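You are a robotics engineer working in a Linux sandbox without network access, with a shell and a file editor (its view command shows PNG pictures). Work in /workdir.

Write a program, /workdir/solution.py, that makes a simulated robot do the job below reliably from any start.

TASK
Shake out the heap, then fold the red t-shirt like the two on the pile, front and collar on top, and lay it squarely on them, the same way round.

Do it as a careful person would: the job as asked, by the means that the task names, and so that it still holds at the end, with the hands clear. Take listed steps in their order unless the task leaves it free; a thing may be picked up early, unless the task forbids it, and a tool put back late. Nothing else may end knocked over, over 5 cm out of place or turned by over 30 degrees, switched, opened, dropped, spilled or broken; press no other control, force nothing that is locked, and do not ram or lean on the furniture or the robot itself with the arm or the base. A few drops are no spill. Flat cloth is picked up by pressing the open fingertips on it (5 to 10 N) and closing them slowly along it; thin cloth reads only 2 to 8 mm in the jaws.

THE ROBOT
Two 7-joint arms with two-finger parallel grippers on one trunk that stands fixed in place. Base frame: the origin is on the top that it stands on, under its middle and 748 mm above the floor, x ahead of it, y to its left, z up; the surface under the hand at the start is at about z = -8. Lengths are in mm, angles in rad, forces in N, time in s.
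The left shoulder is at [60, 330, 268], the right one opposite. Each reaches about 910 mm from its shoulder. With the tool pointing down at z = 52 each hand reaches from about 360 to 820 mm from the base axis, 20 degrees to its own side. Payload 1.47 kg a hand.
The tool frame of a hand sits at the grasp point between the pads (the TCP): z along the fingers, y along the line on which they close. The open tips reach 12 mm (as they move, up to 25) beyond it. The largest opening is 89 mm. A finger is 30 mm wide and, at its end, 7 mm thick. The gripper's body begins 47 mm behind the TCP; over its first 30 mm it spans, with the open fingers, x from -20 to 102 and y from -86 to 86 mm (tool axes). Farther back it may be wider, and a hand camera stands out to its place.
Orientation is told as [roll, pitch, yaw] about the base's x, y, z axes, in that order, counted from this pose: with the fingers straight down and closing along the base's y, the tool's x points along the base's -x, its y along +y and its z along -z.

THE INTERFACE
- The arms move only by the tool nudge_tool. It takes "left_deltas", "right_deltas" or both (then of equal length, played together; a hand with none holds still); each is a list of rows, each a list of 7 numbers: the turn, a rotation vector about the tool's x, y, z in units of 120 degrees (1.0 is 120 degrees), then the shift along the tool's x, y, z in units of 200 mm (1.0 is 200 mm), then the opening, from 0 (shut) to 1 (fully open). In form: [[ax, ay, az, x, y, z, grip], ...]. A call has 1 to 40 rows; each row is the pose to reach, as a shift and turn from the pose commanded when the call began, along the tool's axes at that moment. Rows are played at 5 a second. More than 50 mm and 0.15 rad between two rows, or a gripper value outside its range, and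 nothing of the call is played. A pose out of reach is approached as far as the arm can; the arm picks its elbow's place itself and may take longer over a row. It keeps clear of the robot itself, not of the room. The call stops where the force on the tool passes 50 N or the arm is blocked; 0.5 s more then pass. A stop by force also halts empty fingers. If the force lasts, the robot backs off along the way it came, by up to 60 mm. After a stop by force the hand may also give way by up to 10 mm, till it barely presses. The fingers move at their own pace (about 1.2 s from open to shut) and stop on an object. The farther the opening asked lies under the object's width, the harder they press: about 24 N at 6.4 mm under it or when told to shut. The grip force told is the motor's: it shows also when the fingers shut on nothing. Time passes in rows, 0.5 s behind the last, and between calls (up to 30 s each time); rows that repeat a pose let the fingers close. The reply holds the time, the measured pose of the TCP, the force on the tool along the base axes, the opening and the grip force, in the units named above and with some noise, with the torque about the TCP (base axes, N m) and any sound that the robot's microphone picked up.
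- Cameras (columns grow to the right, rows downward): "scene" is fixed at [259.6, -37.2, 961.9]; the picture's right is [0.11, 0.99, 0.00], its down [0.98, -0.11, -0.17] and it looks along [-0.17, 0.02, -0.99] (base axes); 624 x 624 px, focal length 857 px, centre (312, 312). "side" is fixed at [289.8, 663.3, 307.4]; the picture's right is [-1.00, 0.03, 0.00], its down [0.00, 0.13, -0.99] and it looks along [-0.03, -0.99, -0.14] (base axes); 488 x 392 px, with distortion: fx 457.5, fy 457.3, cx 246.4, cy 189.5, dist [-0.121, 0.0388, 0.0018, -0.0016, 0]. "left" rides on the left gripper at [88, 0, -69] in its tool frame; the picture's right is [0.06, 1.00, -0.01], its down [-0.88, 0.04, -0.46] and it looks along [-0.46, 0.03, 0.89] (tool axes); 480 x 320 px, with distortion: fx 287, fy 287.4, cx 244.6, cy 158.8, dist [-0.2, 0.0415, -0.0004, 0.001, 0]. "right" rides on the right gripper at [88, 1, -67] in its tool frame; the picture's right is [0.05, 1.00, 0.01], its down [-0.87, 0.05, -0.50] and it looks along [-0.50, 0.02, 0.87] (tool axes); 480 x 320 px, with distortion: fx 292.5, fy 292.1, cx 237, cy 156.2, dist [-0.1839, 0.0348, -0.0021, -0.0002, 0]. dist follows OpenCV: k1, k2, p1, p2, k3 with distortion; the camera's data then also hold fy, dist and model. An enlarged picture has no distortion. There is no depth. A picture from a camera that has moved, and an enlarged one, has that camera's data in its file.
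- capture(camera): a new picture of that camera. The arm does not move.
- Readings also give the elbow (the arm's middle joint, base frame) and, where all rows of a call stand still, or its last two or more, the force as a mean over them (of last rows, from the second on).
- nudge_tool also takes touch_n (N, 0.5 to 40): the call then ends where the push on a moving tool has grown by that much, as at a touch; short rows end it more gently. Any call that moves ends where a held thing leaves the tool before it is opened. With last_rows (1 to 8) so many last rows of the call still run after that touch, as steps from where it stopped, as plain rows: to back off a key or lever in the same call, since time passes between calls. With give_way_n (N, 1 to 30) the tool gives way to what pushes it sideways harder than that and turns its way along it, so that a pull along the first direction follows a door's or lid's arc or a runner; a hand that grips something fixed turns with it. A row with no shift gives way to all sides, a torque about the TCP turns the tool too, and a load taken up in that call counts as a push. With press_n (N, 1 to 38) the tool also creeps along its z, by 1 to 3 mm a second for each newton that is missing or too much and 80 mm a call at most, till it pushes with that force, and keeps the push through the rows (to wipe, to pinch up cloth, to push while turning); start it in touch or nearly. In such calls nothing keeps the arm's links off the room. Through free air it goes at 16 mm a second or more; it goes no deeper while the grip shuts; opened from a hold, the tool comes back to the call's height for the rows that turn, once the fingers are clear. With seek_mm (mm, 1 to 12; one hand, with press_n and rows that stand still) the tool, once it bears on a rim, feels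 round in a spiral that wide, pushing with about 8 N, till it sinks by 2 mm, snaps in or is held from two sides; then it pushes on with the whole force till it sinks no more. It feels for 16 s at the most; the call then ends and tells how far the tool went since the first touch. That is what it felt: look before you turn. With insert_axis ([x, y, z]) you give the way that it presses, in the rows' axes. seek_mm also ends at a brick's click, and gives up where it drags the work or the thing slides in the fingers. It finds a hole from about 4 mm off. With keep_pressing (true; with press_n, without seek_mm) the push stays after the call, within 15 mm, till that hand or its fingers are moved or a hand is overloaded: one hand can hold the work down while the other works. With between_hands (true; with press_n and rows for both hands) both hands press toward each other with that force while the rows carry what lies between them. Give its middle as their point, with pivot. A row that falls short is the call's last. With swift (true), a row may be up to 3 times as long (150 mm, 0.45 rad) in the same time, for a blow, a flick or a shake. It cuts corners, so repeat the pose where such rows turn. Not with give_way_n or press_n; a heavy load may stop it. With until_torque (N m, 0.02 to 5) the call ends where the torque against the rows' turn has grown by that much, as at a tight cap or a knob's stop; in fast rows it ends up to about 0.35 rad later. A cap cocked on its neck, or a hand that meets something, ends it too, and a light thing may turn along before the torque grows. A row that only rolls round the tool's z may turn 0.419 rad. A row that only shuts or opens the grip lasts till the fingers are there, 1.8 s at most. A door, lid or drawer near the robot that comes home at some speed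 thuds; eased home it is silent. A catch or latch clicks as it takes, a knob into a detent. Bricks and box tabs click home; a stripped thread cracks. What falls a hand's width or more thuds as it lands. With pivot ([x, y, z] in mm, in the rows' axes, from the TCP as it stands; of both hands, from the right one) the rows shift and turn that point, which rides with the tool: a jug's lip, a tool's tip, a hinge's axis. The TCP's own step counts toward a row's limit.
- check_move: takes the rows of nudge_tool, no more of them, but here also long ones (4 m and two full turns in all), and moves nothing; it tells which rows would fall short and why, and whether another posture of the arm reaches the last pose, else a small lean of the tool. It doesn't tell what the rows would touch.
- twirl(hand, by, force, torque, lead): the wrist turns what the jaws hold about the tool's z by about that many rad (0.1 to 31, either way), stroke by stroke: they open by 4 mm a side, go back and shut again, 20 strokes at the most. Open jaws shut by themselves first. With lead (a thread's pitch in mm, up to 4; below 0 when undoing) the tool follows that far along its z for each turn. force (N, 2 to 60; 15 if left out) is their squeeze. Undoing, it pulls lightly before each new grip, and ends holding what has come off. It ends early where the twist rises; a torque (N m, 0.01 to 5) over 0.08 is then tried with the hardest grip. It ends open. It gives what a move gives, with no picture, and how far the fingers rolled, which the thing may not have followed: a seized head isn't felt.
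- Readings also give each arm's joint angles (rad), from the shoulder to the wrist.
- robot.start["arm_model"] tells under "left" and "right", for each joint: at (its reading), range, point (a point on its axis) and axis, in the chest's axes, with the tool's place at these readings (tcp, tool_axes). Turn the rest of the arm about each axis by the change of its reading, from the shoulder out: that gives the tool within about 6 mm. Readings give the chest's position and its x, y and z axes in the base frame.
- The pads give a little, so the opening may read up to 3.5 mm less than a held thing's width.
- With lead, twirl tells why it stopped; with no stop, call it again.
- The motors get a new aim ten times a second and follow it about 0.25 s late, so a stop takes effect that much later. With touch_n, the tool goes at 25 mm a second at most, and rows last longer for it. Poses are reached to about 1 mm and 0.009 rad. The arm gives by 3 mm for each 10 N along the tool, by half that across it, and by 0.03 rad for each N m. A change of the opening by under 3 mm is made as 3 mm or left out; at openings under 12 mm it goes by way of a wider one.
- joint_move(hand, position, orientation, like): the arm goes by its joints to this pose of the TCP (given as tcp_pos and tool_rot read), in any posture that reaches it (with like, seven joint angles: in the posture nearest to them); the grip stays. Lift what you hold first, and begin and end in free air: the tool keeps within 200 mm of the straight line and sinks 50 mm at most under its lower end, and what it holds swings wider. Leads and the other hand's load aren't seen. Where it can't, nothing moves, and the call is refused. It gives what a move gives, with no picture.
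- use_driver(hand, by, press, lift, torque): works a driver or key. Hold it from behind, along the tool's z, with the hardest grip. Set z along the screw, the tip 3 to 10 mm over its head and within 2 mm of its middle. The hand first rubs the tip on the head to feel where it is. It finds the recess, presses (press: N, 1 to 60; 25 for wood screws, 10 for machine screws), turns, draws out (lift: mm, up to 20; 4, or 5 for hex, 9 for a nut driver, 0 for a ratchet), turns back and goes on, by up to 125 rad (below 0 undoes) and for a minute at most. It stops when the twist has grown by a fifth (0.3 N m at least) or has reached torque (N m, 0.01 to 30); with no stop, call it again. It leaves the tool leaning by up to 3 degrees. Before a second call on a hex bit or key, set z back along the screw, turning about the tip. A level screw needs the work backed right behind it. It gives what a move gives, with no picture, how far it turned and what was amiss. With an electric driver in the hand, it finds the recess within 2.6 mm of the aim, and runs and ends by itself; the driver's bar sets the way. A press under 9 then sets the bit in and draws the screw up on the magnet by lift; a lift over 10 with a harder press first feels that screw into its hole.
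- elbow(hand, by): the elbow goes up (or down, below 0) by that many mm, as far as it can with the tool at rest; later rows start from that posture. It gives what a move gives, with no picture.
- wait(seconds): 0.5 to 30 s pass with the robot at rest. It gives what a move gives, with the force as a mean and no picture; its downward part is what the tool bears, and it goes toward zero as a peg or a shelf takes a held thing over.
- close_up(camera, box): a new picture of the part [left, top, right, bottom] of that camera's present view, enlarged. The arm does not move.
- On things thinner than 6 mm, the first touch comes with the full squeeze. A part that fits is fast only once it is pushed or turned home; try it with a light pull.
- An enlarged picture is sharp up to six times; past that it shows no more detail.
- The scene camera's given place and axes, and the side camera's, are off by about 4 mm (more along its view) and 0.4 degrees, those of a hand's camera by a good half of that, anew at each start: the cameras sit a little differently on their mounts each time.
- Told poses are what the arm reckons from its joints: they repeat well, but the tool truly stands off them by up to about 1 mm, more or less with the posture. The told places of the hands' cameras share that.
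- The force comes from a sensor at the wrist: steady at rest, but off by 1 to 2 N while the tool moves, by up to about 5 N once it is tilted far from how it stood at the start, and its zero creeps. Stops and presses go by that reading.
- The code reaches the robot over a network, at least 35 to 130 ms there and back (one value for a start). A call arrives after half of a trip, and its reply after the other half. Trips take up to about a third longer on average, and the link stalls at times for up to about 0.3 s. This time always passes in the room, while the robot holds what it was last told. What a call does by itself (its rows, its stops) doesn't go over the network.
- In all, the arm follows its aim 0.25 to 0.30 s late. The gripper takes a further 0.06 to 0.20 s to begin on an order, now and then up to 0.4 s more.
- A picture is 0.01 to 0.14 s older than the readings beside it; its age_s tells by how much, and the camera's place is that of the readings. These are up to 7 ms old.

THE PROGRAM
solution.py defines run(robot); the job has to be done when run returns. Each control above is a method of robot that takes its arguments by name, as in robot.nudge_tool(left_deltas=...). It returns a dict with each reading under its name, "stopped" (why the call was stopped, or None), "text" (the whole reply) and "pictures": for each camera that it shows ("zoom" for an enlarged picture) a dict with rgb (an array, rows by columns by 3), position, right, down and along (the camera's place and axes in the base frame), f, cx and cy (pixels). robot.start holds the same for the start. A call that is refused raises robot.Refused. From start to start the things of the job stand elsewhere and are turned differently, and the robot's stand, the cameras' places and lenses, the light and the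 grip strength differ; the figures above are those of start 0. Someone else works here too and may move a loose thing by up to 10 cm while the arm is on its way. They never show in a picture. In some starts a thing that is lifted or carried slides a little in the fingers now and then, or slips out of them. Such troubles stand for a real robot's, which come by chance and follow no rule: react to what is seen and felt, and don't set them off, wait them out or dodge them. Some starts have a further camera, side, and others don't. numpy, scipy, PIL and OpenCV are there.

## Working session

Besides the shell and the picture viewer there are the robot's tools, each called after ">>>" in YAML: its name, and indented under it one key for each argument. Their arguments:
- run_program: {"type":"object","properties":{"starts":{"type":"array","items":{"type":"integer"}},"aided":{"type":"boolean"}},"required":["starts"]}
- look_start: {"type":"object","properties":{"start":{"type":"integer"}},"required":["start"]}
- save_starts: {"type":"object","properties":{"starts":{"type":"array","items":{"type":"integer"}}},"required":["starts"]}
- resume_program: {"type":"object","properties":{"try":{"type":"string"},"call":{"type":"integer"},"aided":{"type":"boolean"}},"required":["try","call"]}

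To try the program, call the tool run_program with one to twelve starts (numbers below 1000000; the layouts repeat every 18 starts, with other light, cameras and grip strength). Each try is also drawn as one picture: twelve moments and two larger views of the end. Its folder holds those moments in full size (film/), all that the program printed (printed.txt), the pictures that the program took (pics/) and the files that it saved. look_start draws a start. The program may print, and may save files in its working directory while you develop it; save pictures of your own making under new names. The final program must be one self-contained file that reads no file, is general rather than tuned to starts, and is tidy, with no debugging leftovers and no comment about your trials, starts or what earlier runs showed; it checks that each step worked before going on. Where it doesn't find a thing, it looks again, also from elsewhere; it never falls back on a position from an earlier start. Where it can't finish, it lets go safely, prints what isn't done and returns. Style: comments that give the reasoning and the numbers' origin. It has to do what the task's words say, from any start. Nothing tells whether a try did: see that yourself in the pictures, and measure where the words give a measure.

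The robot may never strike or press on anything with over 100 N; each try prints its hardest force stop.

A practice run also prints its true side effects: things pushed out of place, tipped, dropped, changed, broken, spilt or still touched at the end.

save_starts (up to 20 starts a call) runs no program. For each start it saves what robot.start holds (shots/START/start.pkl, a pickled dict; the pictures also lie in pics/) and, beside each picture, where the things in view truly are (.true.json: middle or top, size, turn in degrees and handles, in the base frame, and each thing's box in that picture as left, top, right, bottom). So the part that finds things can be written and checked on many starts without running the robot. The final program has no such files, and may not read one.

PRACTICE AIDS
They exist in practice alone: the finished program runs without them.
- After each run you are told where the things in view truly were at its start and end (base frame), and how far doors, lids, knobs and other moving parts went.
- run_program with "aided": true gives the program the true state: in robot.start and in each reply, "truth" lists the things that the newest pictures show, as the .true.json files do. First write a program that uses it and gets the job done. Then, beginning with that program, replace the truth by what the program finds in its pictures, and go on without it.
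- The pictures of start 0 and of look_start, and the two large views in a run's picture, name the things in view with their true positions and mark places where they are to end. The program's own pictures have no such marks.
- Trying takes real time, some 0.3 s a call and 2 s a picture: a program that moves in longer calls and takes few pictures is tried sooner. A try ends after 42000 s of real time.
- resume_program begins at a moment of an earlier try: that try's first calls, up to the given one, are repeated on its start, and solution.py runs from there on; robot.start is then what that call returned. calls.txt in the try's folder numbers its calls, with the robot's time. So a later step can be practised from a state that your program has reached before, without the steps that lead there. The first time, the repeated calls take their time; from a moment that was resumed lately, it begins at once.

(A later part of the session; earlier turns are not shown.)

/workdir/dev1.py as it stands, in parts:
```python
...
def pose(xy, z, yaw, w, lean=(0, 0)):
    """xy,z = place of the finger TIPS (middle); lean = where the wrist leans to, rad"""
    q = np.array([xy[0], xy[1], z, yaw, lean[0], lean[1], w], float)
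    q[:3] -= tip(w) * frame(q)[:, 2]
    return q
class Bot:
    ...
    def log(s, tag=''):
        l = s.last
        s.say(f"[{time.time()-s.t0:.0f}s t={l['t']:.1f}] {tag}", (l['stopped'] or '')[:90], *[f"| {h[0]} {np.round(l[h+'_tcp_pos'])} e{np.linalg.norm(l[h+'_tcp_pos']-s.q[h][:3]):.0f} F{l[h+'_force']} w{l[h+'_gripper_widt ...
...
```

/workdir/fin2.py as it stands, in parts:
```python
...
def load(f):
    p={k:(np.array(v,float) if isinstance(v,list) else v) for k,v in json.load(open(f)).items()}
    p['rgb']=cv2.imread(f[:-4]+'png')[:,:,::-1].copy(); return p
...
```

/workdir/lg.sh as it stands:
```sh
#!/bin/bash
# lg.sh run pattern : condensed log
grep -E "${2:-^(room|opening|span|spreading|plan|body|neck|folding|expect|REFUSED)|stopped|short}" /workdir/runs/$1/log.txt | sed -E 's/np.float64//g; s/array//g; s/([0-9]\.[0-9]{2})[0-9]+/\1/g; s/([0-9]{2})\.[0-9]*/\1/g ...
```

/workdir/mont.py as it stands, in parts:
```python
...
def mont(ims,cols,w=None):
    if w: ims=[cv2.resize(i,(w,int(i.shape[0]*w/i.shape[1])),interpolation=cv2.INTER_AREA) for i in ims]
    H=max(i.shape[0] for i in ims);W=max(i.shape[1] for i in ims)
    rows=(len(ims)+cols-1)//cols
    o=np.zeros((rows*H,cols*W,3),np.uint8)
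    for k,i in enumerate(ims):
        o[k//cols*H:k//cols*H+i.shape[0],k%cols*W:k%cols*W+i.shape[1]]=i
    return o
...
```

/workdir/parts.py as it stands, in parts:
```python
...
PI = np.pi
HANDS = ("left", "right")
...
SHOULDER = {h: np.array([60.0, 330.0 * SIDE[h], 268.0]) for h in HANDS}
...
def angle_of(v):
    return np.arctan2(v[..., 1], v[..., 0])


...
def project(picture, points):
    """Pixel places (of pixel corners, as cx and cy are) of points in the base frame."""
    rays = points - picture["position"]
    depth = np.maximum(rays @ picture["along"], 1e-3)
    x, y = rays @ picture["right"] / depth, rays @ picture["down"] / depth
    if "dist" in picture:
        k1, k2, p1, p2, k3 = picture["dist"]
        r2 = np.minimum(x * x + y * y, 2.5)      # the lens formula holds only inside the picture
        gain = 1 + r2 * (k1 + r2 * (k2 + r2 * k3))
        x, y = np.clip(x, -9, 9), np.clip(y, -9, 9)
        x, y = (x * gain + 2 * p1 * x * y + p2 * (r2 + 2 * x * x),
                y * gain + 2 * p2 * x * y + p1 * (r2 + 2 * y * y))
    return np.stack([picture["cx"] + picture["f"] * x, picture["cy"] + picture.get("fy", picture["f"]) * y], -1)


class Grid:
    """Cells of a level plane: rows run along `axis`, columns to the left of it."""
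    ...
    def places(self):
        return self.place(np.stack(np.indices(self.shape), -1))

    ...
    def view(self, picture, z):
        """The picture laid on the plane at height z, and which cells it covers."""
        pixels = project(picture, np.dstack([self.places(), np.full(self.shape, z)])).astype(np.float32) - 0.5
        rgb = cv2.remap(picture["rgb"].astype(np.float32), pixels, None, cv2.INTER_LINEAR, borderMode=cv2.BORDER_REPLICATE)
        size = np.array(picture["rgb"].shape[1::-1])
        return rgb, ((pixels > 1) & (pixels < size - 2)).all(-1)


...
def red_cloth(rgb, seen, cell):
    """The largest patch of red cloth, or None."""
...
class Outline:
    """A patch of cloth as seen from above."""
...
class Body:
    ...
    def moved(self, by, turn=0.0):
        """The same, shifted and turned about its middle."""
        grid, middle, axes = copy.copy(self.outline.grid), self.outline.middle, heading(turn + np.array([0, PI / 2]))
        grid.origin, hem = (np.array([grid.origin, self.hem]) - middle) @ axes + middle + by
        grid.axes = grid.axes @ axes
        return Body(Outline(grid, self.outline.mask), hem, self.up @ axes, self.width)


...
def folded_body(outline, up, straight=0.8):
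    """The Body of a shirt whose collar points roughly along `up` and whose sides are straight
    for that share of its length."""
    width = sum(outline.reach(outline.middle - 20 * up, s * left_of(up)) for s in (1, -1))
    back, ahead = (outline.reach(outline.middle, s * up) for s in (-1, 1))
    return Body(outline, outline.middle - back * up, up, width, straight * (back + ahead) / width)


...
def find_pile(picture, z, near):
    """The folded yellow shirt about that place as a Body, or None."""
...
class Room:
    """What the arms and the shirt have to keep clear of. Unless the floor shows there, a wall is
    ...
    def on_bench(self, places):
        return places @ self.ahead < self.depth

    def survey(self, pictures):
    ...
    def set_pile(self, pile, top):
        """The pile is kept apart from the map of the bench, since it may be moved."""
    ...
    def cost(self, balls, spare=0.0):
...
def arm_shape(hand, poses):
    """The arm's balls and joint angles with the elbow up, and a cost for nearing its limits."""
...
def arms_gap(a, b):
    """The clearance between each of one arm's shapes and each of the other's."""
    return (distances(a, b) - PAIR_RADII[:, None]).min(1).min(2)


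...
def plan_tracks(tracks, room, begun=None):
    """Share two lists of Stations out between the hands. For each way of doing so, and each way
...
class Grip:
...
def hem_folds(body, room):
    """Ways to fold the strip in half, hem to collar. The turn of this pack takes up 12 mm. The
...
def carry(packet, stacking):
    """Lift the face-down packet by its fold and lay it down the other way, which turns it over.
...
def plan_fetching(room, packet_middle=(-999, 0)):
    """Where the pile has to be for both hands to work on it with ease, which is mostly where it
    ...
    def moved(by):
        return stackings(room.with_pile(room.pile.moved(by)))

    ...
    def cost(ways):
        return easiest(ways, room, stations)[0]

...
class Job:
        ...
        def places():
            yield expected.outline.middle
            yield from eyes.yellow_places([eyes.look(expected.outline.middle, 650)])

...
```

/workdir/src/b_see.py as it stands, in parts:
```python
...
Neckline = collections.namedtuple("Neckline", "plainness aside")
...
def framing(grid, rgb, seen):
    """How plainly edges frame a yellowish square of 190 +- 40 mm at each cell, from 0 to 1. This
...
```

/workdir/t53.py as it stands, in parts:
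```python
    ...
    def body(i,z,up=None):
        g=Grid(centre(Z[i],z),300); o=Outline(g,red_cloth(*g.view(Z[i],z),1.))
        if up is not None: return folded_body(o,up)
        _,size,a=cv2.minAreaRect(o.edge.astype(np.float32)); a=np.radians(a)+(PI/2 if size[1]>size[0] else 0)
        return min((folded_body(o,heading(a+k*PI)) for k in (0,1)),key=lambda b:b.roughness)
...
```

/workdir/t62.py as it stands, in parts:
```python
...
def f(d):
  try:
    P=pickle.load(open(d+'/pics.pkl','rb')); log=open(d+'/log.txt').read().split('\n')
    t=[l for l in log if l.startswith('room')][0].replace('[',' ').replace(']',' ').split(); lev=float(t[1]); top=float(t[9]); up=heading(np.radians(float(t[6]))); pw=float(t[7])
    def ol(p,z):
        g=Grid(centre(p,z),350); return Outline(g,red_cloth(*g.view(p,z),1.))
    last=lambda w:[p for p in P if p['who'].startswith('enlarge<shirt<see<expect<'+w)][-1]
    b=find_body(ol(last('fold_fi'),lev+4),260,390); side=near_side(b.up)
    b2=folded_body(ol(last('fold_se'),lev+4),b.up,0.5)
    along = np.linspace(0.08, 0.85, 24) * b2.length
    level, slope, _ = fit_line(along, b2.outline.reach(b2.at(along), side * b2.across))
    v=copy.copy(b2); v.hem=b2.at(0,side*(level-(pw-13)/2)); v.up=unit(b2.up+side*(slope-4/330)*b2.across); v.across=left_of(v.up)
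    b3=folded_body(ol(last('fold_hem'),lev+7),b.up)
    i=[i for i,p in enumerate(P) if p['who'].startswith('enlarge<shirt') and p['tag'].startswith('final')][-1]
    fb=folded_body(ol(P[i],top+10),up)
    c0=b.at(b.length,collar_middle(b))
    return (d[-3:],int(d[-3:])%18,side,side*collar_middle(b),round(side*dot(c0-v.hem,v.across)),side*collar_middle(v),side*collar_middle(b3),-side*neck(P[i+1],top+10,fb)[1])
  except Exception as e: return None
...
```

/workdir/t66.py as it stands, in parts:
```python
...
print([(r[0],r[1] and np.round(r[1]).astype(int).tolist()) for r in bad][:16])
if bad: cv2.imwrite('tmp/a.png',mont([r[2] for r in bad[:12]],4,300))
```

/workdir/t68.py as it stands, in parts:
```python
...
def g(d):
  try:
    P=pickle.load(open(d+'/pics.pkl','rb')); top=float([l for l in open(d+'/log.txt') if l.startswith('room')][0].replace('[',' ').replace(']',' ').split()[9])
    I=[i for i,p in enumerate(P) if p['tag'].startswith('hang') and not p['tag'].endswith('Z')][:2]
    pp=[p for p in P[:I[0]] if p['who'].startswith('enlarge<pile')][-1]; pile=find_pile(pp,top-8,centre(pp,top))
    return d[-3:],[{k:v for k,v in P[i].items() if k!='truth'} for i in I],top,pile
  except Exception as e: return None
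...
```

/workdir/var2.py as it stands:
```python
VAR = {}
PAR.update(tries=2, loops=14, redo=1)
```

>>> run_program:
  starts: [748,756,757,758,759,760,762,764,765,767,772,773]

```text
start 748: the program ran to its end; ended at 1268 s after 455 calls; force stops 0; side effects: none; picture: runs/041_start748/film.png
truly, at the start (base frame, mm): red t-shirt middle [178.0, -176.0, 28.0], its own corners (two of the hem, then the upper outer ends) [[102.0, -198.0, -3.0], [171.0, -174.0, -3.0], [249.0, -261.0, -3.0], [107.0, -113.0, -3.0]], the middle of its top edge [265.0, -179.0, 1.0], 20% lying open; blue banana plug middle [271.0, -560.0, 2.0], turned -40.0 degrees; red banana plug middle [262.0, -413.0, 2.0], turned -72.0 degrees; blue banana plug middle [216.0, -597.0, 2.0], turned -20.0 degrees; red banana plug middle [194.0, -545.0, 2.0], turned -102.0 degrees; wiring chart middle [560.0, -751.0, 129.0], turned -83.0 degrees; blue patch lead middle [183.0, -646.0, -1.0]; red patch lead middle [140.0, -463.0, -1.0]; folded yellow t-shirt middle [156.0, 158.0, 26.0]; folded blue t-shirt middle [161.0, 165.0, 6.0]
truly, at the end (base frame, mm): red t-shirt middle [379.0, -98.0, 3.0], its own corners (two of the hem, then the upper outer ends) [[218.0, -297.0, -2.0], [158.0, 13.0, 4.0], [408.0, 149.0, -3.0], [514.0, -309.0, 3.0]], the middle of its top edge [465.0, -70.0, -2.0], 71% lying open; red banana plug middle [262.0, -413.0, 2.0], turned -72.0 degrees; blue banana plug middle [271.0, -560.0, 2.0], turned -40.0 degrees; folded yellow t-shirt middle [156.0, 160.0, 26.0]; folded blue t-shirt middle [162.0, 168.0, 6.0]; red banana plug middle [194.0, -545.0, 2.0], turned -102.0 degrees; wiring chart middle [560.0, -751.0, 129.0], turned -83.0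 degrees; blue banana plug middle [216.0, -597.0, 2.0], turned -20.0 degrees; red patch lead middle [140.0, -463.0, -1.0]
Trying again: the shirt slipped out of the fingers.
Trying again: the arms cannot do that where the shirt lies.
Setback: the arms cannot do that where the shirt lies.
Starting over: the shirt is not on the pile.
Trying again: the arms cannot do that where the shirt lies.
Trying again: the arms cannot do that where the shirt lies.
Trying again: the arms cannot do that where the shirt lies.
Trying again: the arms cannot do that where the shirt lies.
Trying again: the arms cannot do that where the shirt lies.
Trying again: the arms cannot do that where the shirt lies.
The job is not done: the shirt would not lie flat.

start 756: the program ran to its end; ended at 802 s after 389 calls; force stops 0; side effects: none; picture: runs/041_start756/film.png
truly, at the start (base frame, mm): red t-shirt middle [292.0, -71.0, 24.0], its own corners (two of the hem, then the upper outer ends) [[213.0, -69.0, -6.0], [286.0, -67.0, -6.0], [333.0, -174.0, -7.0], [244.0, 10.0, -7.0]], the middle of its top edge [374.0, -101.0, -3.0], 21% lying open; red banana plug middle [291.0, -321.0, -2.0], turned -57.0 degrees; folded yellow t-shirt middle [295.0, 369.0, 22.0]; red banana plug middle [386.0, -384.0, -2.0], turned -71.0 degrees; folded blue t-shirt middle [293.0, 377.0, 2.0]; red patch lead middle [261.0, -406.0, -5.0]
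truly, at the end (base frame, mm): red t-shirt middle [286.0, 356.0, 34.0], its own corners (two of the hem, then the upper outer ends) [[290.0, 489.0, 38.0], [369.0, 431.0, 31.0], [343.0, 337.0, 31.0], [251.0, 422.0, 39.0]], the middle of its top edge [351.0, 444.0, 31.0], 26% lying open; door bolt middle [540.0, 702.0, 472.0], slid to 0.0 (shut 0.0, open 40.0); folded yellow t-shirt middle [296.0, 367.0, 15.0]; folded blue t-shirt middle [294.0, 376.0, 0.0]; red patch lead middle [261.0, -406.0, -5.0]; red banana plug middle [291.0, -321.0, -2.0], turned -57.0 degrees
truly, parts that move: door bolt slides from 0 (shut) to 40 (open) mm: 0 at the start, 0 to 0 on the way, 0 at the end
edges [ 2. -2.  7. -7.] size 176 [-1. -3.] collar 3 turn 2.0 over 3 rough 5.4 0.4
Starting over: forced.
edges [-2.  4.  1.  7.] size 178 [1. 1.] collar 3 turn 0.0 over 4 rough 5.0 0.57
The red shirt lies folded on the pile.

start 757: the program ran to its end; ended at 787 s after 424 calls; force stops 0; side effects: none; picture: runs/041_start757/film.png
truly, at the start (base frame, mm): red t-shirt middle [157.0, 69.0, 32.0], its own corners (two of the hem, then the upper outer ends) [[237.0, 67.0, 1.0], [164.0, 65.0, 1.0], [116.0, 171.0, 1.0], [206.0, -13.0, 1.0]], the middle of its top edge [76.0, 98.0, 5.0], 21% lying open; red patch lead middle [259.0, 418.0, 3.0]; folded yellow t-shirt middle [368.0, -347.0, 30.0]; red banana plug middle [192.0, 395.0, 6.0], turned 136.0 degrees; blue patch lead middle [331.0, 503.0, 2.0]; folded blue t-shirt middle [363.0, -354.0, 10.0]; blue banana plug middle [229.0, 478.0, 6.0], turned 87.0 degrees; red banana plug middle [150.0, 412.0, 6.0], turned 101.0 degrees
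truly, at the end (base frame, mm): red t-shirt middle [392.0, -340.0, 42.0], its own corners (two of the hem, then the upper outer ends) [[286.0, -376.0, 42.0], [305.0, -302.0, 31.0], [343.0, -293.0, 40.0], [370.0, -379.0, 38.0]], the middle of its top edge [278.0, -350.0, 40.0], 24% lying open; folded yellow t-shirt middle [367.0, -348.0, 22.0]; blue banana plug middle [238.0, 518.0, 6.0], turned 88.0 degrees; blue banana plug middle [229.0, 478.0, 6.0], turned 87.0 degrees; folded blue t-shirt middle [362.0, -354.0, 7.0]; red patch lead middle [259.0, 418.0, 3.0]; blue patch lead middle [331.0, 503.0, 2.0]; red banana plug middle [192.0, 395.0, 6.0], turned 136.0 degrees; red banana plug middle [150.0, 412.0, 6.0], turned 101.0 degrees
edges [ 9. -2.  1. -6.] size 172 [-5.  7.] collar 6 turn 1.0 over 4 rough 5.2 0.77
Starting over: forced.
Trying again: something lies under a finger.
edges [-6.  7. -7.  4.] size 169 [-3. -0.] collar 6 turn -2.0 over 5 rough 7.6 0.66
The red shirt lies folded on the pile.

start 758: the program ran to its end; ended at 1360 s after 581 calls; force stops 0; side effects: none; picture: runs/041_start758/film.png
truly, at the start (base frame, mm): red t-shirt middle [357.0, 120.0, 24.0], its own corners (two of the hem, then the upper outer ends) [[278.0, 116.0, -7.0], [351.0, 123.0, -7.0], [406.0, 20.0, -7.0], [303.0, 197.0, -7.0]], the middle of its top edge [441.0, 96.0, -3.0], 20% lying open; folded yellow t-shirt middle [318.0, 461.0, 22.0]; folded blue t-shirt middle [322.0, 468.0, 2.0]; red banana plug middle [415.0, -272.0, -2.0], turned -101.0 degrees; red banana plug middle [344.0, -275.0, -2.0], turned -22.0 degrees; red patch lead middle [299.0, -292.0, -6.0]
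truly, at the end (base frame, mm): red t-shirt middle [226.0, 0.0, 4.0], its own corners (two of the hem, then the upper outer ends) [[425.0, -135.0, -4.0], [382.0, 62.0, -6.0], [148.0, 174.0, -7.0], [193.0, -38.0, 14.0]], the middle of its top edge [114.0, -7.0, -3.0], 62% lying open; folded yellow t-shirt middle [323.0, 463.0, 15.0]; red patch lead middle [299.0, -292.0, -6.0]; folded blue t-shirt middle [328.0, 469.0, -1.0]; red banana plug middle [344.0, -275.0, -2.0], turned -22.0 degrees
truly, parts that move: door bolt slides from 0 (shut) to 40 (open) mm: 0 at the start, 0 to 0 on the way, 0 at the end
edges [ 4. -3. 12. -1.] size 181 [11.  2.] collar 6 turn 1.0 over 2 rough 6.9 0.71
Starting over: forced.
Trying again: something lies under a finger.
The job is not done: the shirt would not lie flat.

start 759: the program ran to its end; ended at 880 s after 421 calls; force stops 0; side effects: none; picture: runs/041_start759/film.png
truly, at the start (base frame, mm): red t-shirt middle [327.0, -50.0, 29.0], its own corners (two of the hem, then the upper outer ends) [[251.0, -27.0, -2.0], [321.0, -45.0, -2.0], [339.0, -160.0, -2.0], [301.0, 41.0, -2.0]], the middle of its top edge [398.0, -100.0, 2.0], 20% lying open; red banana plug middle [381.0, -450.0, 3.0], turned -76.0 degrees; folded yellow t-shirt middle [371.0, 284.0, 27.0]; red banana plug middle [387.0, -476.0, 3.0], turned -71.0 degrees; folded blue t-shirt middle [375.0, 291.0, 7.0]; red patch lead middle [290.0, -492.0, 0.0]; blue banana plug middle [388.0, -532.0, 3.0], turned -88.0 degrees; blue banana plug middle [390.0, -590.0, 3.0], turned -88.0 degrees; blue patch lead middle [291.0, -564.0, 0.0]
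truly, at the end (base frame, mm): red t-shirt middle [346.0, 289.0, 39.0], its own corners (two of the hem, then the upper outer ends) [[442.0, 321.0, 38.0], [446.0, 273.0, 39.0], [379.0, 255.0, 34.0], [353.0, 321.0, 36.0]], the middle of its top edge [454.0, 307.0, 37.0], 25% lying open; folded yellow t-shirt middle [373.0, 284.0, 20.0]; folded blue t-shirt middle [378.0, 291.0, 5.0]; red patch lead middle [290.0, -492.0, 0.0]; blue patch lead middle [291.0, -564.0, 0.0]; red banana plug middle [387.0, -476.0, 3.0], turned -71.0 degrees; red banana plug middle [381.0, -450.0, 3.0], turned -76.0 degrees; blue banana plug middle [388.0, -532.0, 3.0], turned -88.0 degrees; blue banana plug middle [390.0, -590.0, 3.0], turned -88.0 degrees
edges [-12.  11.   8.  -4.] size 175 [ 0. -4.] collar 12 turn 4.0 over 4 rough 7.7 0.8
Starting over: forced.
edges [-11.  18.   8.  -5.] size 171 [-4.  4.] collar 0 turn 1.0 over 6 rough 6.3 0.61
The red shirt lies folded on the pile.

start 760: the program ran to its end; ended at 1171 s after 492 calls; force stops 0; side effects: none; picture: runs/041_start760/film.png
truly, at the start (base frame, mm): red t-shirt middle [355.0, -35.0, 22.0], its own corners (two of the hem, then the upper outer ends) [[285.0, -72.0, -8.0], [347.0, -35.0, -8.0], [441.0, -104.0, -8.0], [272.0, 12.0, -8.0]], the middle of its top edge [440.0, -20.0, -4.0], 20% lying open; folded yellow t-shirt middle [354.0, 171.0, 20.0]; folded blue t-shirt middle [358.0, 178.0, 0.0]; red banana plug middle [334.0, -396.0, -4.0], turned -42.0 degrees; red banana plug middle [357.0, -442.0, -4.0], turned -24.0 degrees; blue banana plug middle [382.0, -532.0, -4.0], turned -89.0 degrees; red patch lead middle [275.0, -485.0, -7.0]; blue banana plug middle [383.0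, -590.0, -4.0], turned -89.0 degrees
truly, at the end (base frame, mm): red t-shirt middle [338.0, 174.0, 31.0], its own corners (two of the hem, then the upper outer ends) [[436.0, 232.0, 31.0], [428.0, 156.0, 26.0], [394.0, 158.0, 28.0], [353.0, 250.0, 28.0]], the middle of its top edge [451.0, 187.0, 32.0], 25% lying open; folded yellow t-shirt middle [352.0, 172.0, 13.0]; folded blue t-shirt middle [358.0, 178.0, -2.0]; red patch lead middle [275.0, -485.0, -7.0]; blue patch lead middle [284.0, -564.0, -7.0]; red banana plug middle [357.0, -442.0, -4.0], turned -24.0 degrees; red banana plug middle [334.0, -396.0, -4.0], turned -42.0 degrees; blue banana plug middle [382.0, -532.0, -4.0], turned -89.0 degrees; blue banana plug middle [383.0, -590.0, -4.0], turned -89.0 degrees
edges [-5.  0.  8. -7.] size 173 [ 2. -5.] collar 18 turn 1.0 over 3 rough 7.7 0.7
Starting over: forced.
edges [ 2.  8.  2. -1.] size 171 [-0.  9.] collar 0 turn -0.0 over 6 rough 9.6 0.57
The red shirt lies folded on the pile.

start 762: the program ran to its end; ended at 980 s after 454 calls; force stops 0; side effects: none; picture: runs/041_start762/film.png
truly, at the start (base frame, mm): red t-shirt middle [376.0, -197.0, 27.0], its own corners (two of the hem, then the upper outer ends) [[300.0, -175.0, -3.0], [371.0, -192.0, -3.0], [390.0, -307.0, -3.0], [349.0, -107.0, -3.0]], the middle of its top edge [447.0, -247.0, 1.0], 21% lying open; folded yellow t-shirt middle [263.0, 139.0, 26.0]; folded blue t-shirt middle [269.0, 133.0, 6.0]; red banana plug middle [383.0, -487.0, 2.0], turned -104.0 degrees; red banana plug middle [397.0, -528.0, 1.0], turned -96.0 degrees; red patch lead middle [293.0, -496.0, -2.0]; blue banana plug middle [274.0, -571.0, 1.0], turned -36.0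 degrees; blue banana plug middle [366.0, -643.0, 2.0], turned -50.0 degrees; blue patch lead middle [253.0, -676.0, -2.0]
truly, at the end (base frame, mm): red t-shirt middle [266.0, 152.0, 38.0], its own corners (two of the hem, then the upper outer ends) [[305.0, 51.0, 41.0], [196.0, 66.0, 33.0], [217.0, 132.0, 45.0], [301.0, 158.0, 32.0]], the middle of its top edge [255.0, 39.0, 38.0], 26% lying open; folded yellow t-shirt middle [266.0, 142.0, 19.0]; folded blue t-shirt middle [270.0, 134.0, 3.0]; red patch lead middle [293.0, -496.0, -2.0]; red banana plug middle [383.0, -487.0, 2.0], turned -104.0 degrees; red banana plug middle [397.0, -528.0, 1.0], turned -96.0 degrees
Setback: the arms cannot do that where the shirt lies.
Starting over: the shirt is not on the pile.
Trying again: the arms cannot do that where the shirt lies.
edges [6. 6. 5. 2.] size 181 [6. 9.] collar 0 turn -0.0 over 3 rough 4.5 0.5
The red shirt lies folded on the pile.

start 764: the program ran to its end; ended at 722 s after 365 calls; force stops 0; side effects: none; picture: runs/041_start764/film.png
truly, at the start (base frame, mm): red t-shirt middle [196.0, 151.0, 24.0], its own corners (two of the hem, then the upper outer ends) [[276.0, 144.0, -6.0], [203.0, 146.0, -6.0], [161.0, 256.0, -7.0], [240.0, 67.0, -7.0]], the middle of its top edge [117.0, 185.0, -3.0], 21% lying open; red patch lead middle [235.0, 505.0, -5.0]; folded yellow t-shirt middle [286.0, -214.0, 22.0]; red banana plug middle [178.0, 461.0, -2.0], turned 87.0 degrees; folded blue t-shirt middle [280.0, -219.0, 2.0]
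truly, at the end (base frame, mm): red t-shirt middle [293.0, -202.0, 34.0], its own corners (two of the hem, then the upper outer ends) [[194.0, -246.0, 31.0], [206.0, -148.0, 38.0], [281.0, -162.0, 31.0], [260.0, -182.0, 31.0]], the middle of its top edge [187.0, -209.0, 33.0], 26% lying open; folded yellow t-shirt middle [287.0, -201.0, 15.0]; red patch lead middle [235.0, 505.0, -5.0]; red banana plug middle [178.0, 461.0, -2.0], turned 87.0 degrees; folded blue t-shirt middle [280.0, -218.0, 0.0]; red banana plug middle [115.0, 490.0, -2.0], turned 111.0 degrees
edges [ 5. -7.  5.  4.] size 177 [10. -4.] collar 0 turn -1.0 over 3 rough 9.1 0.97
Starting over: forced.
edges [16. -3.  6.  5.] size 186 [7. 6.] collar 18 turn 1.0 over 5 rough 4.3 0.55
The red shirt lies folded on the pile.

start 765: the program ran to its end; ended at 1026 s after 492 calls; force stops 0; side effects: none; picture: runs/041_start765/film.png
truly, at the start (base frame, mm): red t-shirt middle [286.0, 184.0, 29.0], its own corners (two of the hem, then the upper outer ends) [[365.0, 176.0, -1.0], [292.0, 180.0, -1.0], [253.0, 290.0, -2.0], [328.0, 100.0, -2.0]], the middle of its top edge [207.0, 220.0, 3.0], 21% lying open; red patch lead middle [288.0, 514.0, 0.0]; red banana plug middle [235.0, 588.0, 3.0], turned 56.0 degrees; blue patch lead middle [329.0, 673.0, 0.0]; blue banana plug middle [247.0, 658.0, 3.0], turned 81.0 degrees; red banana plug middle [167.0, 520.0, 3.0], turned 80.0 degrees; folded yellow t-shirt middle [177.0, -125.0, 27.0]; blue banana plug middle [218.0, 677.0, 3.0], turned 94.0 degrees; folded blue t-shirt middle [170.0, -120.0, 7.0]
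truly, at the end (base frame, mm): red t-shirt middle [177.0, -142.0, 41.0], its own corners (two of the hem, then the upper outer ends) [[96.0, -54.0, 39.0], [204.0, -65.0, 30.0], [262.0, -115.0, 26.0], [182.0, -108.0, 42.0]], the middle of its top edge [150.0, -19.0, 41.0], 27% lying open; folded yellow t-shirt middle [176.0, -126.0, 20.0]
truly, parts that move: door bolt slides from 0 (shut) to 40 (open) mm: 0 at the start, 0 to 0 on the way, 0 at the end
edges [ 18.   6.  14. -14.] size 166 [-5. 22.] collar -12 turn 4.0 over 9 rough 9.4 0.71
Starting over: forced.
edges [17.  7. 15. 11.] size 175 [19. 22.] collar -3 turn 4.0 over 20 rough 15.1 0.64
The job is not done: a part of the shirt sticks out.

start 767: the program ran to its end; ended at 842 s after 376 calls; force stops 0; side effects: none; picture: runs/041_start767/film.png
truly, at the start (base frame, mm): red t-shirt middle [363.0, -182.0, 27.0], its own corners (two of the hem, then the upper outer ends) [[285.0, -192.0, -3.0], [357.0, -179.0, -3.0], [419.0, -278.0, -3.0], [304.0, -109.0, -3.0]], the middle of its top edge [448.0, -200.0, 1.0], 20% lying open; blue banana plug middle [358.0, -558.0, 1.0], turned -80.0 degrees; red banana plug middle [322.0, -450.0, 1.0], turned -88.0 degrees; red banana plug middle [318.0, -507.0, 1.0], turned -82.0 degrees; blue banana plug middle [340.0, -622.0, 1.0], turned -87.0 degrees; red patch lead middle [222.0, -485.0, -2.0]; blue patch lead middle [251.0, -594.0, -2.0]; folded yellow t-shirt middle [269.0, 92.0, 25.0]; folded blue t-shirt middle [275.0, 98.0, 5.0]; wiring chart middle [594.0, -816.0, 128.0], turned -92.0 degrees
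truly, at the end (base frame, mm): red t-shirt middle [246.0, 97.0, 38.0], its own corners (two of the hem, then the upper outer ends) [[350.0, 127.0, 35.0], [348.0, 74.0, 38.0], [296.0, 59.0, 33.0], [268.0, 160.0, 39.0]], the middle of its top edge [353.0, 77.0, 39.0], 24% lying open; folded yellow t-shirt middle [269.0, 92.0, 19.0]; folded blue t-shirt middle [275.0, 98.0, 3.0]; red patch lead middle [222.0, -485.0, -2.0]; red banana plug middle [318.0, -507.0, 1.0], turned -82.0 degrees; red banana plug middle [322.0, -450.0, 1.0], turned -88.0 degrees; blue patch lead middle [251.0, -594.0, -2.0]; blue banana plug middle [358.0, -558.0, 1.0], turned -80.0 degrees; blue banana plug middle [340.0, -622.0, 1.0], turned -87.0 degrees
Setback: a fold did not lie as it should.
Starting over: the shirt is not on the pile.
Trying again: stopped in row 4 (right hand): the held thing left the tool; the commanded pose is now the measured one.
edges [-8. 12. -3.  4.] size 173 [-1.  1.] collar -6 turn -2.0 over 4 rough 6.8 0.88
The red shirt lies folded on the pile.

start 772: the program ran to its end; ended at 983 s after 455 calls; force stops 0; side effects: none; picture: runs/041_start772/film.png
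truly, at the start (base frame, mm): red t-shirt middle [324.0, -171.0, 32.0], its own corners (two of the hem, then the upper outer ends) [[245.0, -174.0, 1.0], [318.0, -167.0, 1.0], [372.0, -271.0, 1.0], [271.0, -93.0, 1.0]], the middle of its top edge [408.0, -195.0, 5.0], 20% lying open; red banana plug middle [366.0, -421.0, 6.0], turned -103.0 degrees; red banana plug middle [326.0, -496.0, 6.0], turned -97.0 degrees; folded yellow t-shirt middle [382.0, 202.0, 30.0]; blue banana plug middle [382.0, -620.0, 6.0], turned -131.0 degrees; folded blue t-shirt middle [386.0, 210.0, 10.0]; blue banana plug middle [333.0, -612.0, 6.0], turned -69.0 degrees; red patch lead middle [251.0, -442.0, 3.0]; blue patch lead middle [277.0, -577.0, 3.0]; wiring chart middle [621.0, -767.0, 133.0], turned -88.0 degrees
truly, at the end (base frame, mm): red t-shirt middle [363.0, 203.0, 42.0], its own corners (two of the hem, then the upper outer ends) [[435.0, 269.0, 34.0], [450.0, 209.0, 39.0], [370.0, 256.0, 37.0], [395.0, 205.0, 39.0]], the middle of its top edge [484.0, 232.0, 43.0], 27% lying open; folded yellow t-shirt middle [383.0, 203.0, 23.0]; red patch lead middle [251.0, -442.0, 3.0]; folded blue t-shirt middle [387.0, 211.0, 7.0]; blue patch lead middle [277.0, -577.0, 3.0]; red banana plug middle [366.0, -421.0, 6.0], turned -103.0 degrees
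edges [ 8.  1. 17. -4.] size 181 [13. 10.] collar 12 turn 3.0 over 5 rough 7.9 0.69
Starting over: forced.
Trying again: the shirt slipped out of the fingers.
edges [ 9.  8.  6. -3.] size 176 [-2. 16.] collar -6 turn 2.0 over 4 rough 5.7 0.83
The red shirt lies folded on the pile.

start 773: the program ran to its end; ended at 1059 s after 461 calls; force stops 0; side effects: none; picture: runs/041_start773/film.png
truly, at the start (base frame, mm): red t-shirt middle [269.0, -62.0, 24.0], its own corners (two of the hem, then the upper outer ends) [[190.0, -56.0, -7.0], [263.0, -58.0, -7.0], [305.0, -167.0, -7.0], [225.0, 21.0, -7.0]], the middle of its top edge [350.0, -96.0, -3.0], 21% lying open; folded yellow t-shirt middle [341.0, 252.0, 22.0]; folded blue t-shirt middle [349.0, 249.0, 2.0]; red banana plug middle [300.0, -354.0, -2.0], turned -80.0 degrees; red banana plug middle [351.0, -381.0, -2.0], turned -56.0 degrees
truly, at the end (base frame, mm): red t-shirt middle [332.0, -86.0, 0.0], its own corners (two of the hem, then the upper outer ends) [[119.0, -37.0, 17.0], [155.0, 18.0, 18.0], [472.0, -86.0, 10.0], [414.0, -140.0, 9.0]], the middle of its top edge [517.0, -150.0, -6.0], 48% lying open; folded yellow t-shirt middle [341.0, 254.0, 16.0]; folded blue t-shirt middle [349.0, 250.0, 0.0]
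truly, parts that move: door bolt slides from 0 (shut) to 40 (open) mm: 0 at the start, 0 to 0 on the way, 0 at the end
edges [-3.  1. -5. -2.] size 171 [-7. -2.] collar 9 turn -0.0 over 4 rough 4.5 0.53
Starting over: forced.
Trying again: something lies under a finger.
Trying again: something lies under a finger.
Setback: an arm fell short.
The job is not done: the shirt is not on the pile.
```

```bash
cd /workdir
for n in 748 762 767; do echo == $n; ./lg.sh 041_start$n . 170 | grep "^expect\|^goal\|^folding\|^carry\|^packet slide\|^slid\|^spreading\|let_go<work\|let_go<pers\|check can" | grep -v "withdraw\|every row" | cut -c1-170| awk '/let_go<work/{print substr($0,1,40); exit} {print}'; done; echo == 773;  grep -v "route\|swing<\| pic " runs/041_start773/log.txt | tail -14 | cut -c1-330
```

```text
== 748
goal 614 [295,64],[ 0.34,-0.94],80
spreading False 464 [350 ,47],[-0.,-1.]
goal 777 [504,-65],[-0.94,-0.34],30
goal 614 [295,64],[ 0.34,-0.94],80
spreading False 464 [380 ,37],[-0.,-1.]
folding cost 752 80
expect 319 435 got [520 -66] [-0.93 -0.37] 313 439 1.71 44
expect 245 435 got [502 -16] [-0.9 -0.43] 235 439 2.54 17
expect 172 435 got [500 12] [-0.91 -0.42] 166 440 4.04 3.81
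[3411s t=468] let_go<work | l [242 499 4
== 762
goal 266 [529,-19],[-0.5 ,-0.87],30
folding cost 233 30
expect 318 439 got [525 -19] [-0.48 -0.88] 321 444 4.05 63
expect 245 439 got [530 -22] [-0.48 -0.88] 255 441 3.88 70
expect 171 439 got [494 1.17] [-0.47 -0.88] 167 438 3.72 3.57
expect 172 219 got [ 376 -207] [-0.46 -0.89] 174 220 2.80 3.96
carry 1363
packet slide 52 [20 0.] 0.0
slid [20 0.] 0.0
expect 172 219 got [ 396 -206 ] [-0.47 -0.88] 173 221 2.88 3.00
carry 914
packet slide 45 [0. 0.] 0.0
slid [0. 0.] 0.0
expect 172 219 got [ 396 -206] [-0.47 -0.88] 173 221 2.76 3.09
carry 927
[2569s t=361] let_go<work | l [242 499 4
== 767
goal 477 [558,-71],[-0.87,-0.5 ],0
folding cost 287 0
expect 320 435 got [555 -69] [-0.84 -0.54] 322 436 3.38 38
expect 246 435 got [ 575 -101] [-0.84 -0.55] 244 436 3.88 38
expect 173 435 got [547 -48] [-0.8 -0.6] 143 428 10 9.89
[2048s t=256] let_go<work | l [242 499 4
== 773
   check can<approach<pinch<turn_over<fold_hem<pe every row is in reach
[8167s t=1047.0] approach<pinch<turn_over<fold_hem<persis  | l [149  42  96] F[-0.7, -0.5, 0.0] w35.7 el[ 19 409 552] j7 2.0 | r [ 95 -72 108] F[-1.5, 0.6, 0.2] w36.8 el[ -21 -508  493] j7 0.0 right hand out of reach, approached as far as the arm can: row 5 (row 5: the arm would meet the robot's body; short by 16.0 mm and 0.017 
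[8167s t=1048.0] approach<pinch<turn_over<fold_hem<persis  | r [ 95 -71 108] F[-1.6, 0.7, 0.3] w36.8 el[ -20 -508  493] j7 0.0
drift [-0.  0.]
drift [-0.  0.]
[8169s t=1049.4] pinch<turn_over<fold_hem<persist<fold<wo  | l [149  42  68] F[-0.3, -0.1, 0.1] w35.7 el[ 43 374 562] j7 1.9 | r [ 95 -71 108] F[-1.2, 0.7, 0.4] w36.8 el[ -20 -508  493] j7 0.0 right hand out of reach, approached as far as the arm can: row 1 (row 1: the arm would meet the robot's body; short by 35.0 mm and 0.017 
[8170s t=1050.3] pinch<turn_over<fold_hem<persist<fold<wo  | r [ 95 -71 108] F[-1.4, 0.7, 0.4] w36.8 el[ -20 -508  493] j7 0.0
[8174s t=1051.3] pinch<turn_over<fold_hem<persist<fold<wo  | l [148  42  39] F[-0.4, -0.4, 0.5] w35.7 el[ 64 331 566] j7 1.6 | r [ 95 -71 108] F[-1.6, 0.8, 0.4] w36.8 el[ -20 -508  493] j7 0.0 right hand out of reach, approached as far as the arm can: row 1 (row 1: the arm would meet the robot's body; short by 70.0 mm and 0.017 
[8183s t=1052.8] let_go<work  | l [148  43  98] F[-0.5, -0.2, 0.3] w35.7 el[ 17 412 551] j7 2.0 | r [ 95 -72 168] F[-1.4, 0.6, 0.4] w36.8 el[ -42 -541  452] j7 0.0
[8183s t=1053.8] let_go<work  | r [ 95 -71 168] F[-1.5, 0.7, 0.2] w36.8 el[ -22 -544  459] j7 0.1
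[8185s t=1055.8] withdraw<let_go<work  | l [228  43 188] F[-0.6, -0.4, 0.4] w35.7 el[ -2 421 545] j7 1.9 | r [ 94   9 258] F[-1.5, 0.7, 0.3] w36.8 el[ -17 -470  519] j7 0.1
[8186s t=1057.3] let_go  | l [228  42 248] F[-0.5, -1.1, 0.1] w35.7 el[-14 437 536] j7 2.0 | r [ 94   9 318] F[-1.5, 1.0, 0.0] w36.8 el[ -20 -473  517] j7 0.1
[8187s t=1059.2] withdraw<let_go  | l [308  43 247] F[-0.6, -0.4, 0.4] w35.7 el[ 22 390 557] j7 1.8 | r [ 93  88 318] F[-1.5, 0.7, 0.4] w36.8 el[   3 -398  552] j7 0.2
END 8186.917594909668
```

```bash
cd /workdir && cat > t69.py <<'E'
# t69.py RUN:tag,tag ... : top views (x up) of the last n shirt pictures before the first setback
import pickle,cv2,numpy as np,sys
from parts import *; from mont import mont
ims=[]
for a in sys.argv[1:]:
    r,sel=a.split(':'); P=pickle.load(open(f'runs/{r[:3]}_start{r[4:]}/pics.pkl','rb'))
    Q=[p for p in P if p['who'].startswith('enlarge<shirt')]
    for s in sel.split(','):
        t,k=s.split('@'); p=[p for p in Q if p['tag'].startswith(t)][int(k)]
        g=Grid((340,0),330,2.2,(-1.,0.)); rgb,seen=g.view(p,0); im=np.ascontiguousarray((rgb*seen[...,None]).astype(np.uint8)[:,:,::-1]); cv2.putText(im,r+' '+s,(3,14),0,.5,(255,255,255),1); ims.append(im)
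cv2.imwrite('tmp/a.png',mont(ims,4))
E
python3 t69.py 041_748:side@0,strip@0 041_762:packet@2 041_773:strip@-1 041_767:side@0,side@1,strip@0 041_773:side@-2; ./lg.sh 041_start773 . 170 | grep "^goal\|^folding\|^spreading" | tail -8
```

```text
goal 128 [576,-31],[-0.98,-0.17],0
folding cost 100 0
goal 288 [143,-41],[ 0.98,-0.17],0
goal 300 [133,-24],[ 0.94,-0.34],0
folding cost 201 0
```

View /workdir/tmp/a.png

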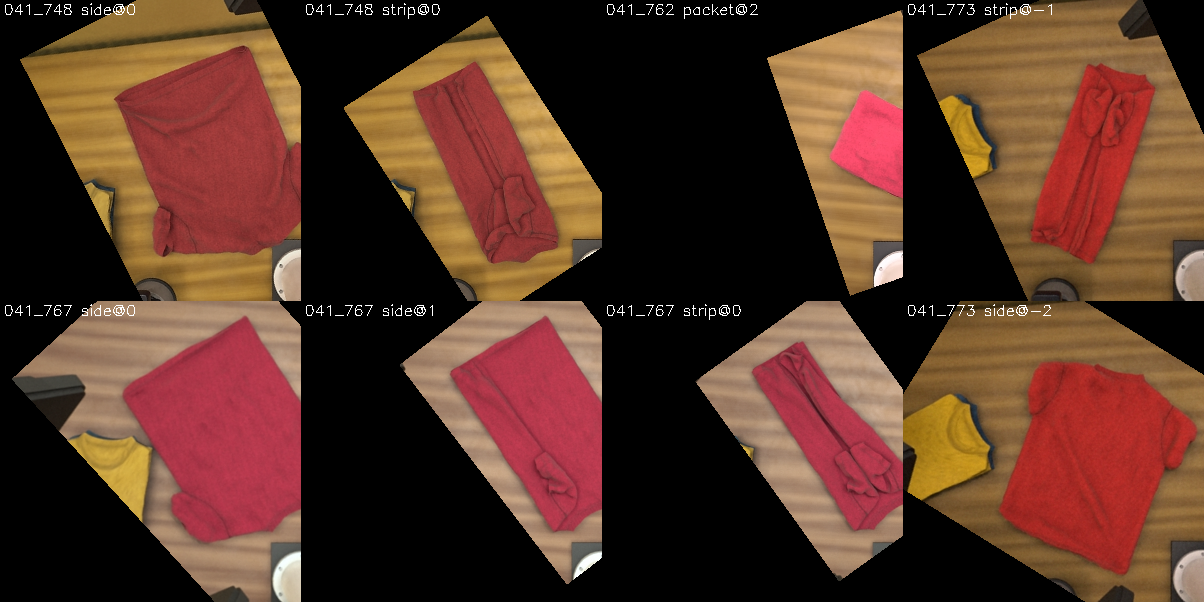

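```bash
cd /workdir && cat > rb.py <<'E'
# rebuild(run) -> room, pictures; body(p, z, up)
import pickle,numpy as np
from parts import *
np.set_printoptions(precision=2,suppress=True,linewidth=170)
def centre(p,z):
    ray=p['along']+(240-p['cx'])/p['f']*p['right']+(160-p['cy'])/p['f']*p['down']; return (p['position']+ray*(z-p['position'][2])/ray[2])[:2]
def rebuild(r):
    d=f'runs/{r[:3]}_start{r[4:]}'; P=pickle.load(open(d+'/pics.pkl','rb'))
    t=[l for l in open(d+'/log.txt') if l.startswith('room')][0].replace('[',' ').replace(']',' ').split(); top=float(t[9])
    room=Room(); room.survey([p for p in P if 'overviews<get' in p['who']]); pp=[p for p in P if p['who'].startswith('enlarge<pile')][0]
    room.set_pile(find_pile(pp,top-8,centre(pp,top)),top); room.level=float(t[1]); return room,P
def shirt(room,P,tag,k,dz=4):
    p=[p for p in P if p['who'].startswith('enlarge<shirt') and p['tag'].startswith(tag)][k]; z=room.level+dz
    g=Grid(centre(p,z),350); rgb,seen=g.view(p,z); return Outline(g,red_cloth(rgb,seen&room.on_bench(g.places()),1.))
def why(tracks,room):
    c,plan=next(plan_tracks(tracks,room)); print('total',round(c)); B={}
    for h in HANDS:
        B[h],_,s=arm_shape(h,plan[h]); print(h[0],'strain',s.round().astype(int),'room',room.cost(B[h]).round().astype(int))
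    print('gap',np.diag(arms_gap(B['left'],B['right'])).round().astype(int))
    bt=[arm_shape(h,np.linspace(p,np.vstack([p[1:],p[-1:]]),4)[1:3].reshape(-1,7))[0] for h,p in plan.items()]
    print('between',np.diag(arms_gap(*bt)).reshape(2,-1).min(0).round().astype(int)); return plan
E
cat > t70.py <<'E'
from rb import *
room,P=rebuild('041_762'); st=plan_fetching(room)[1]
pk=folded_body(shirt(room,P,'packet',2,12),np.array([-.47,-.88]))
for b in (pk,pk.moved(np.zeros(2))):
    c,g,tr=carry(b,st); pl=why(tr,room); print(pl['left'][:,4:6].T); print(pl['right'][:,4:6].T)
room,P=rebuild('041_748')
b=folded_body(shirt(room,P,'strip',0,7),np.array([-.91,-.42]))
for h,(g,tr) in hem_folds(b,room): why(tr,room)
E
OMP_NUM_THREADS=1 python3 t70.py;  ./lg.sh 041_start748 . 250 | grep -B8 -m1 "let_go<work" | grep "check\|plan" | cut -c1-250; ./lg.sh 041_start767 . 200 | grep "fold_second\|^plan" | grep -v "swing<\| pic " | grep -m1 -B2 -A8 "fold_second"|cut -c1-220
```

```text
total 882
l strain [836   1   1   0   0   0   0   0   0   0   0   0   0   0] room [0 0 0 0 0 0 0 0 0 0 0 0 0 0]
r strain [0 0 1 0 0 0 0 0 0 0 0 0 1 1] room [0 0 0 0 0 0 0 0 0 0 0 0 0 0]
gap [18 21 28 35 19 16 25 25 37 37 31 11  9 12]
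between [19 21 25 21  4 14 25 29 37 33 18 11 13 12]
[[-0.12 -0.03  0.21  0.28  0.35  0.36  0.45  0.45  0.6   0.6   0.6   0.75  0.75  0.75]
 [ 0.41  0.58  1.02  0.61  0.37  0.27 -0.01 -0.01 -0.01 -0.01 -0.01  0.24 -0.01 -0.01]]
[[ 0.41  0.38  0.38  0.35  0.2  -0.27 -0.15 -0.15 -0.15 -0.15 -0.15  0.15  0.15  0.15]
 [ 0.12  0.08  0.08 -0.17 -0.21  0.11  0.    0.    0.    0.   -0.25 -0.   -0.   -0.25]]
total 47
l strain [0 1 2 0 0 0 0 0 0 0 0 0 0 0] room [0 0 0 0 0 0 0 0 0 0 0 0 0 0]
r strain [0 0 0 0 0 0 0 0 0 0 0 0 1 1] room [0 0 0 0 0 0 0 0 0 0 0 0 0 0]
gap [36 35 39 35 18 16 25 25 37 37 31 11  9 12]
between [37 34 31 20  5 14 25 29 37 33 18 11 13 12]
[[-0.24 -0.14  0.1   0.29  0.36  0.36  0.45  0.45  0.6   0.6   0.6   0.75  0.75  0.75]
 [ 0.48  0.66  1.09  0.61  0.37  0.27 -0.01 -0.01 -0.01 -0.01 -0.01  0.24 -0.01 -0.01]]
[[ 0.41  0.38  0.38  0.35  0.2  -0.27 -0.15 -0.15 -0.15 -0.15 -0.15  0.15  0.15  0.15]
 [ 0.11  0.07  0.07 -0.18 -0.21  0.11  0.    0.    0.    0.   -0.25 -0.   -0.   -0.25]]
total 4411
l strain [0 0 0 0 0 1 2 2] room [0 0 0 0 0 0 0 0]
r strain [   0    0    0    0    0    2  855 1281] room [1767    0    0    1    1    0    0    0]
gap [-8 19 18 27 14  4 -5 -4]
between [ 0 18 22 18  6 -3 -6 -4]
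total 2224
l strain [0 0 0 0 0 1 2 2] room [0 0 0 0 0 0 0 0]
r strain [  0   0   0   0   0   2  58 107] room [1767    0    0    1    1    0    0    0]
gap [-8 19 18 27 14  4  3  3]
between [ 0 18 22 18  6  3  3  3]
total 2060
l strain [0 0 0 0 0 1 1 1] room [0 0 0 0 0 0 0 0]
r strain [0 0 0 0 0 1 3 3] room [1767    0    0    0    1    0    0    0]
gap [-8 19 18 27 27 15 13  3]
between [ 0 18 22 27 18 14  6  3]
plan 11 {'left': [[463,53,-4.05,3.71,-0.0,-0.0,32],[527,-48,6.95,3.71,0.13,-0.21,0.0]],'right': [[152,-112,-4.05,3.71,0.25,0.16,43],[245,-257,6.95,3.71,0.52,-0.26,0.0]]}
plan 14 {'left': [[623,-200,-4.05,4.92,-0.09,0.44,37],[542,-101,6.95,3.72,-0.02,0.58,0.0]],'right': [[357,-410,-4.05,3.72,0.25,0.16,44],[273,-281,6.95,3.72,-0.02,0.58,0.0]]}
 check can<approach<pinch<turn_over<fold_second every row is in reach
[1820s t=233] approach<pinch<turn_over<fold_second_sid | l [ 622 -189 98] F[-0.4,1.0,-0.1] w37 el[269 158 391] j7 2.2 | r [ 363 -407 97] F[-0.5,0.0,-1.0] w44 el[ 74 -336 565] j7 -0.5
[1827s t=234] pinch<turn_over<fold_second_side<persist | l [ 622 -191 42] F[0.2,0.7,0.7] w37 el[277 151 366] j7 2.2 | r [ 364 -407 40] F[-0.2,0.0,-0.8] w44 el[ 123 -338 559] j7 -0.5
[1848s t=235] pinch<turn_over<fold_second_side<persist | l [ 622 -190 27] F[-0.3,0.9,0.4] w37 el[279 150 358] j7 2.2 | r [ 364 -407 26] F[-0.1,-0.3,-0.1] w44 el[ 136 -338 556] j7 -0.5
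[1904s t=238] pinch<turn_over<fold_second_side<persist | l [ 609 -197 26] F[1.0,1.0,6.0] w3.4 el[273 148 368] j7 2.2 | r [ 354 -391 26] F[-0.9,0.3,7.0] w4.2 el[ 127 -336 558] j7 -0.4
[2006s t=243] follow<turn_over<fold_second_side<persis | l [539 -88 32] F[0.1,0.3,1.1] w3.0 el[282 259 454] j7 0.7 | r [ 272 -269 33] F[0.2,0.2,-1.3] w4.2 el[ 66 -305 565] j7 0.6
[2037s t=245] release<turn_over<fold_second_side<persi | l [513 -47 97] F[0.0,0.7,-0.7] w42 el[232 291 508] j7 0.6 | r [ 244 -228 98] F[0.0,0.3,-1.8] w42 el[ -5 -329 559] j7 0.4
[2038s t=246] withdraw<release<turn_over<fold_second_s | l [456 9 201] F[-0.2,0.8,0.4] w42 el[104 303 561] j7 0.6 | r [ 245 -147 202] F[0.1,0.2,-1.8] w42 el[ -3 -328 559] j7 0.4
plan 25 {'left': [[510,-21,-4.05,3.05,-0.0,0.0,42],[173,-154,1.95,4.51,0.06,0.29,0.0]],'right': [[237,-334,-4.05,2.89,0.44,-0.11,42],[441,-473,1.95,4.36,0.16,0.42,0.0]]}
```

```bash
cd /workdir && cat > t71.py <<'E'
import glob,re,numpy as np
rows=[]
for f in sorted(glob.glob('runs/03[01378]_*/log.txt')+glob.glob('runs/029_*/log.txt')+glob.glob('runs/04*/log.txt')):
    plan=None
    for l in open(f):
        if l.startswith('plan'): plan=eval(l[l.index('{'):])
        if l.startswith('expect') and plan:
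            t=l.replace('[',' ').replace(']',' ').split(); w,L=float(t[1]),float(t[2])
            if L>400 and w<280:
                s=max(abs(p[0][3]-p[1][3]) for p in plan.values()); rows.append((int(w<200),round(s,1),round(float(t[8])-w),round(float(t[10])),f[-11:-8]))
            plan=None
for k in (0,1):
  for s in sorted({r[1] for r in rows}):
    R=[r for r in rows if r[0]==k and r[1]==s]
    if R: print(k,s,len(R),np.mean([r[2] for r in R]).round(1),np.std([r[2] for r in R]).round(1),[r[2:] for r in R] if len(R)<12 else '')
E
python3 t71.py; cat > t70.py <<'E'
from rb import *
room,P=rebuild('041_762'); st=plan_fetching(room)[1]
pk=folded_body(shirt(room,P,'packet',2,12),np.array([-.47,-.88]))
for b in (pk,pk.moved(np.zeros(2))):
    c,g,tr=carry(b,st); plan=next(plan_tracks(tr,room))[1]; print(plan['left'][:,3], arm_shape('left',plan['left'])[1][:,6])
    for t in tr: print(np.mean([s.pose[3] - angle_of(s.pose[:3] - SHOULDER['left']) - PI for s in t]))
E
OMP_NUM_THREADS=1 python3 t70.py
```

```text
0 0.0 96 1.7 5.2 
0 0.7 1 -12.0 0.0 [(-12, 5, '764')]
0 0.8 10 0.7 4.4 [(-7, 3, '442'), (1, 3, '460'), (6, 3, '550'), (-3, 4, '550'), (1, 4, '568'), (7, 5, '586'), (-5, 2, '658'), (0, 4, '676'), (4, 5, '730'), (3, 5, '731')]
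1 0.0 76 -3.8 3.6 
1 0.7 8 -6.1 3.3 [(-5, 3, '492'), (-2, 3, '515'), (-12, 5, '510'), (-9, 4, '528'), (-2, 3, '569'), (-9, 4, '636'), (-5, 3, '726'), (-5, 4, '767')]
1 0.8 14 -8.0 8.4 
1 1.2 4 -12.5 11.9 [(-16, 6, '551'), (-6, 6, '749'), (2, 5, '762'), (-30, 10, '767')]
1 1.3 1 -28.0 0.0 [(-28, 11, '425')]
[5.79 5.79 5.79 5.13 4.46 3.79 3.13 3.13 3.13 3.13 3.13 3.13 3.13 3.13] [ 3.19  2.76  2.62  2.53  1.94  1.24  0.66  0.6   0.47  0.33  0.21 -0.06  0.11  0.11]
-4.637909616423405
-4.485262568493943
[5.77 5.77 5.77 5.11 4.45 3.79 3.13 3.13 3.13 3.13 3.13 3.13 3.13 3.13] [ 2.42  2.24  2.36  2.52  1.93  1.23  0.66  0.6   0.47  0.33  0.21 -0.06  0.11  0.11]
-4.645871503245039
-4.493573077062687
```

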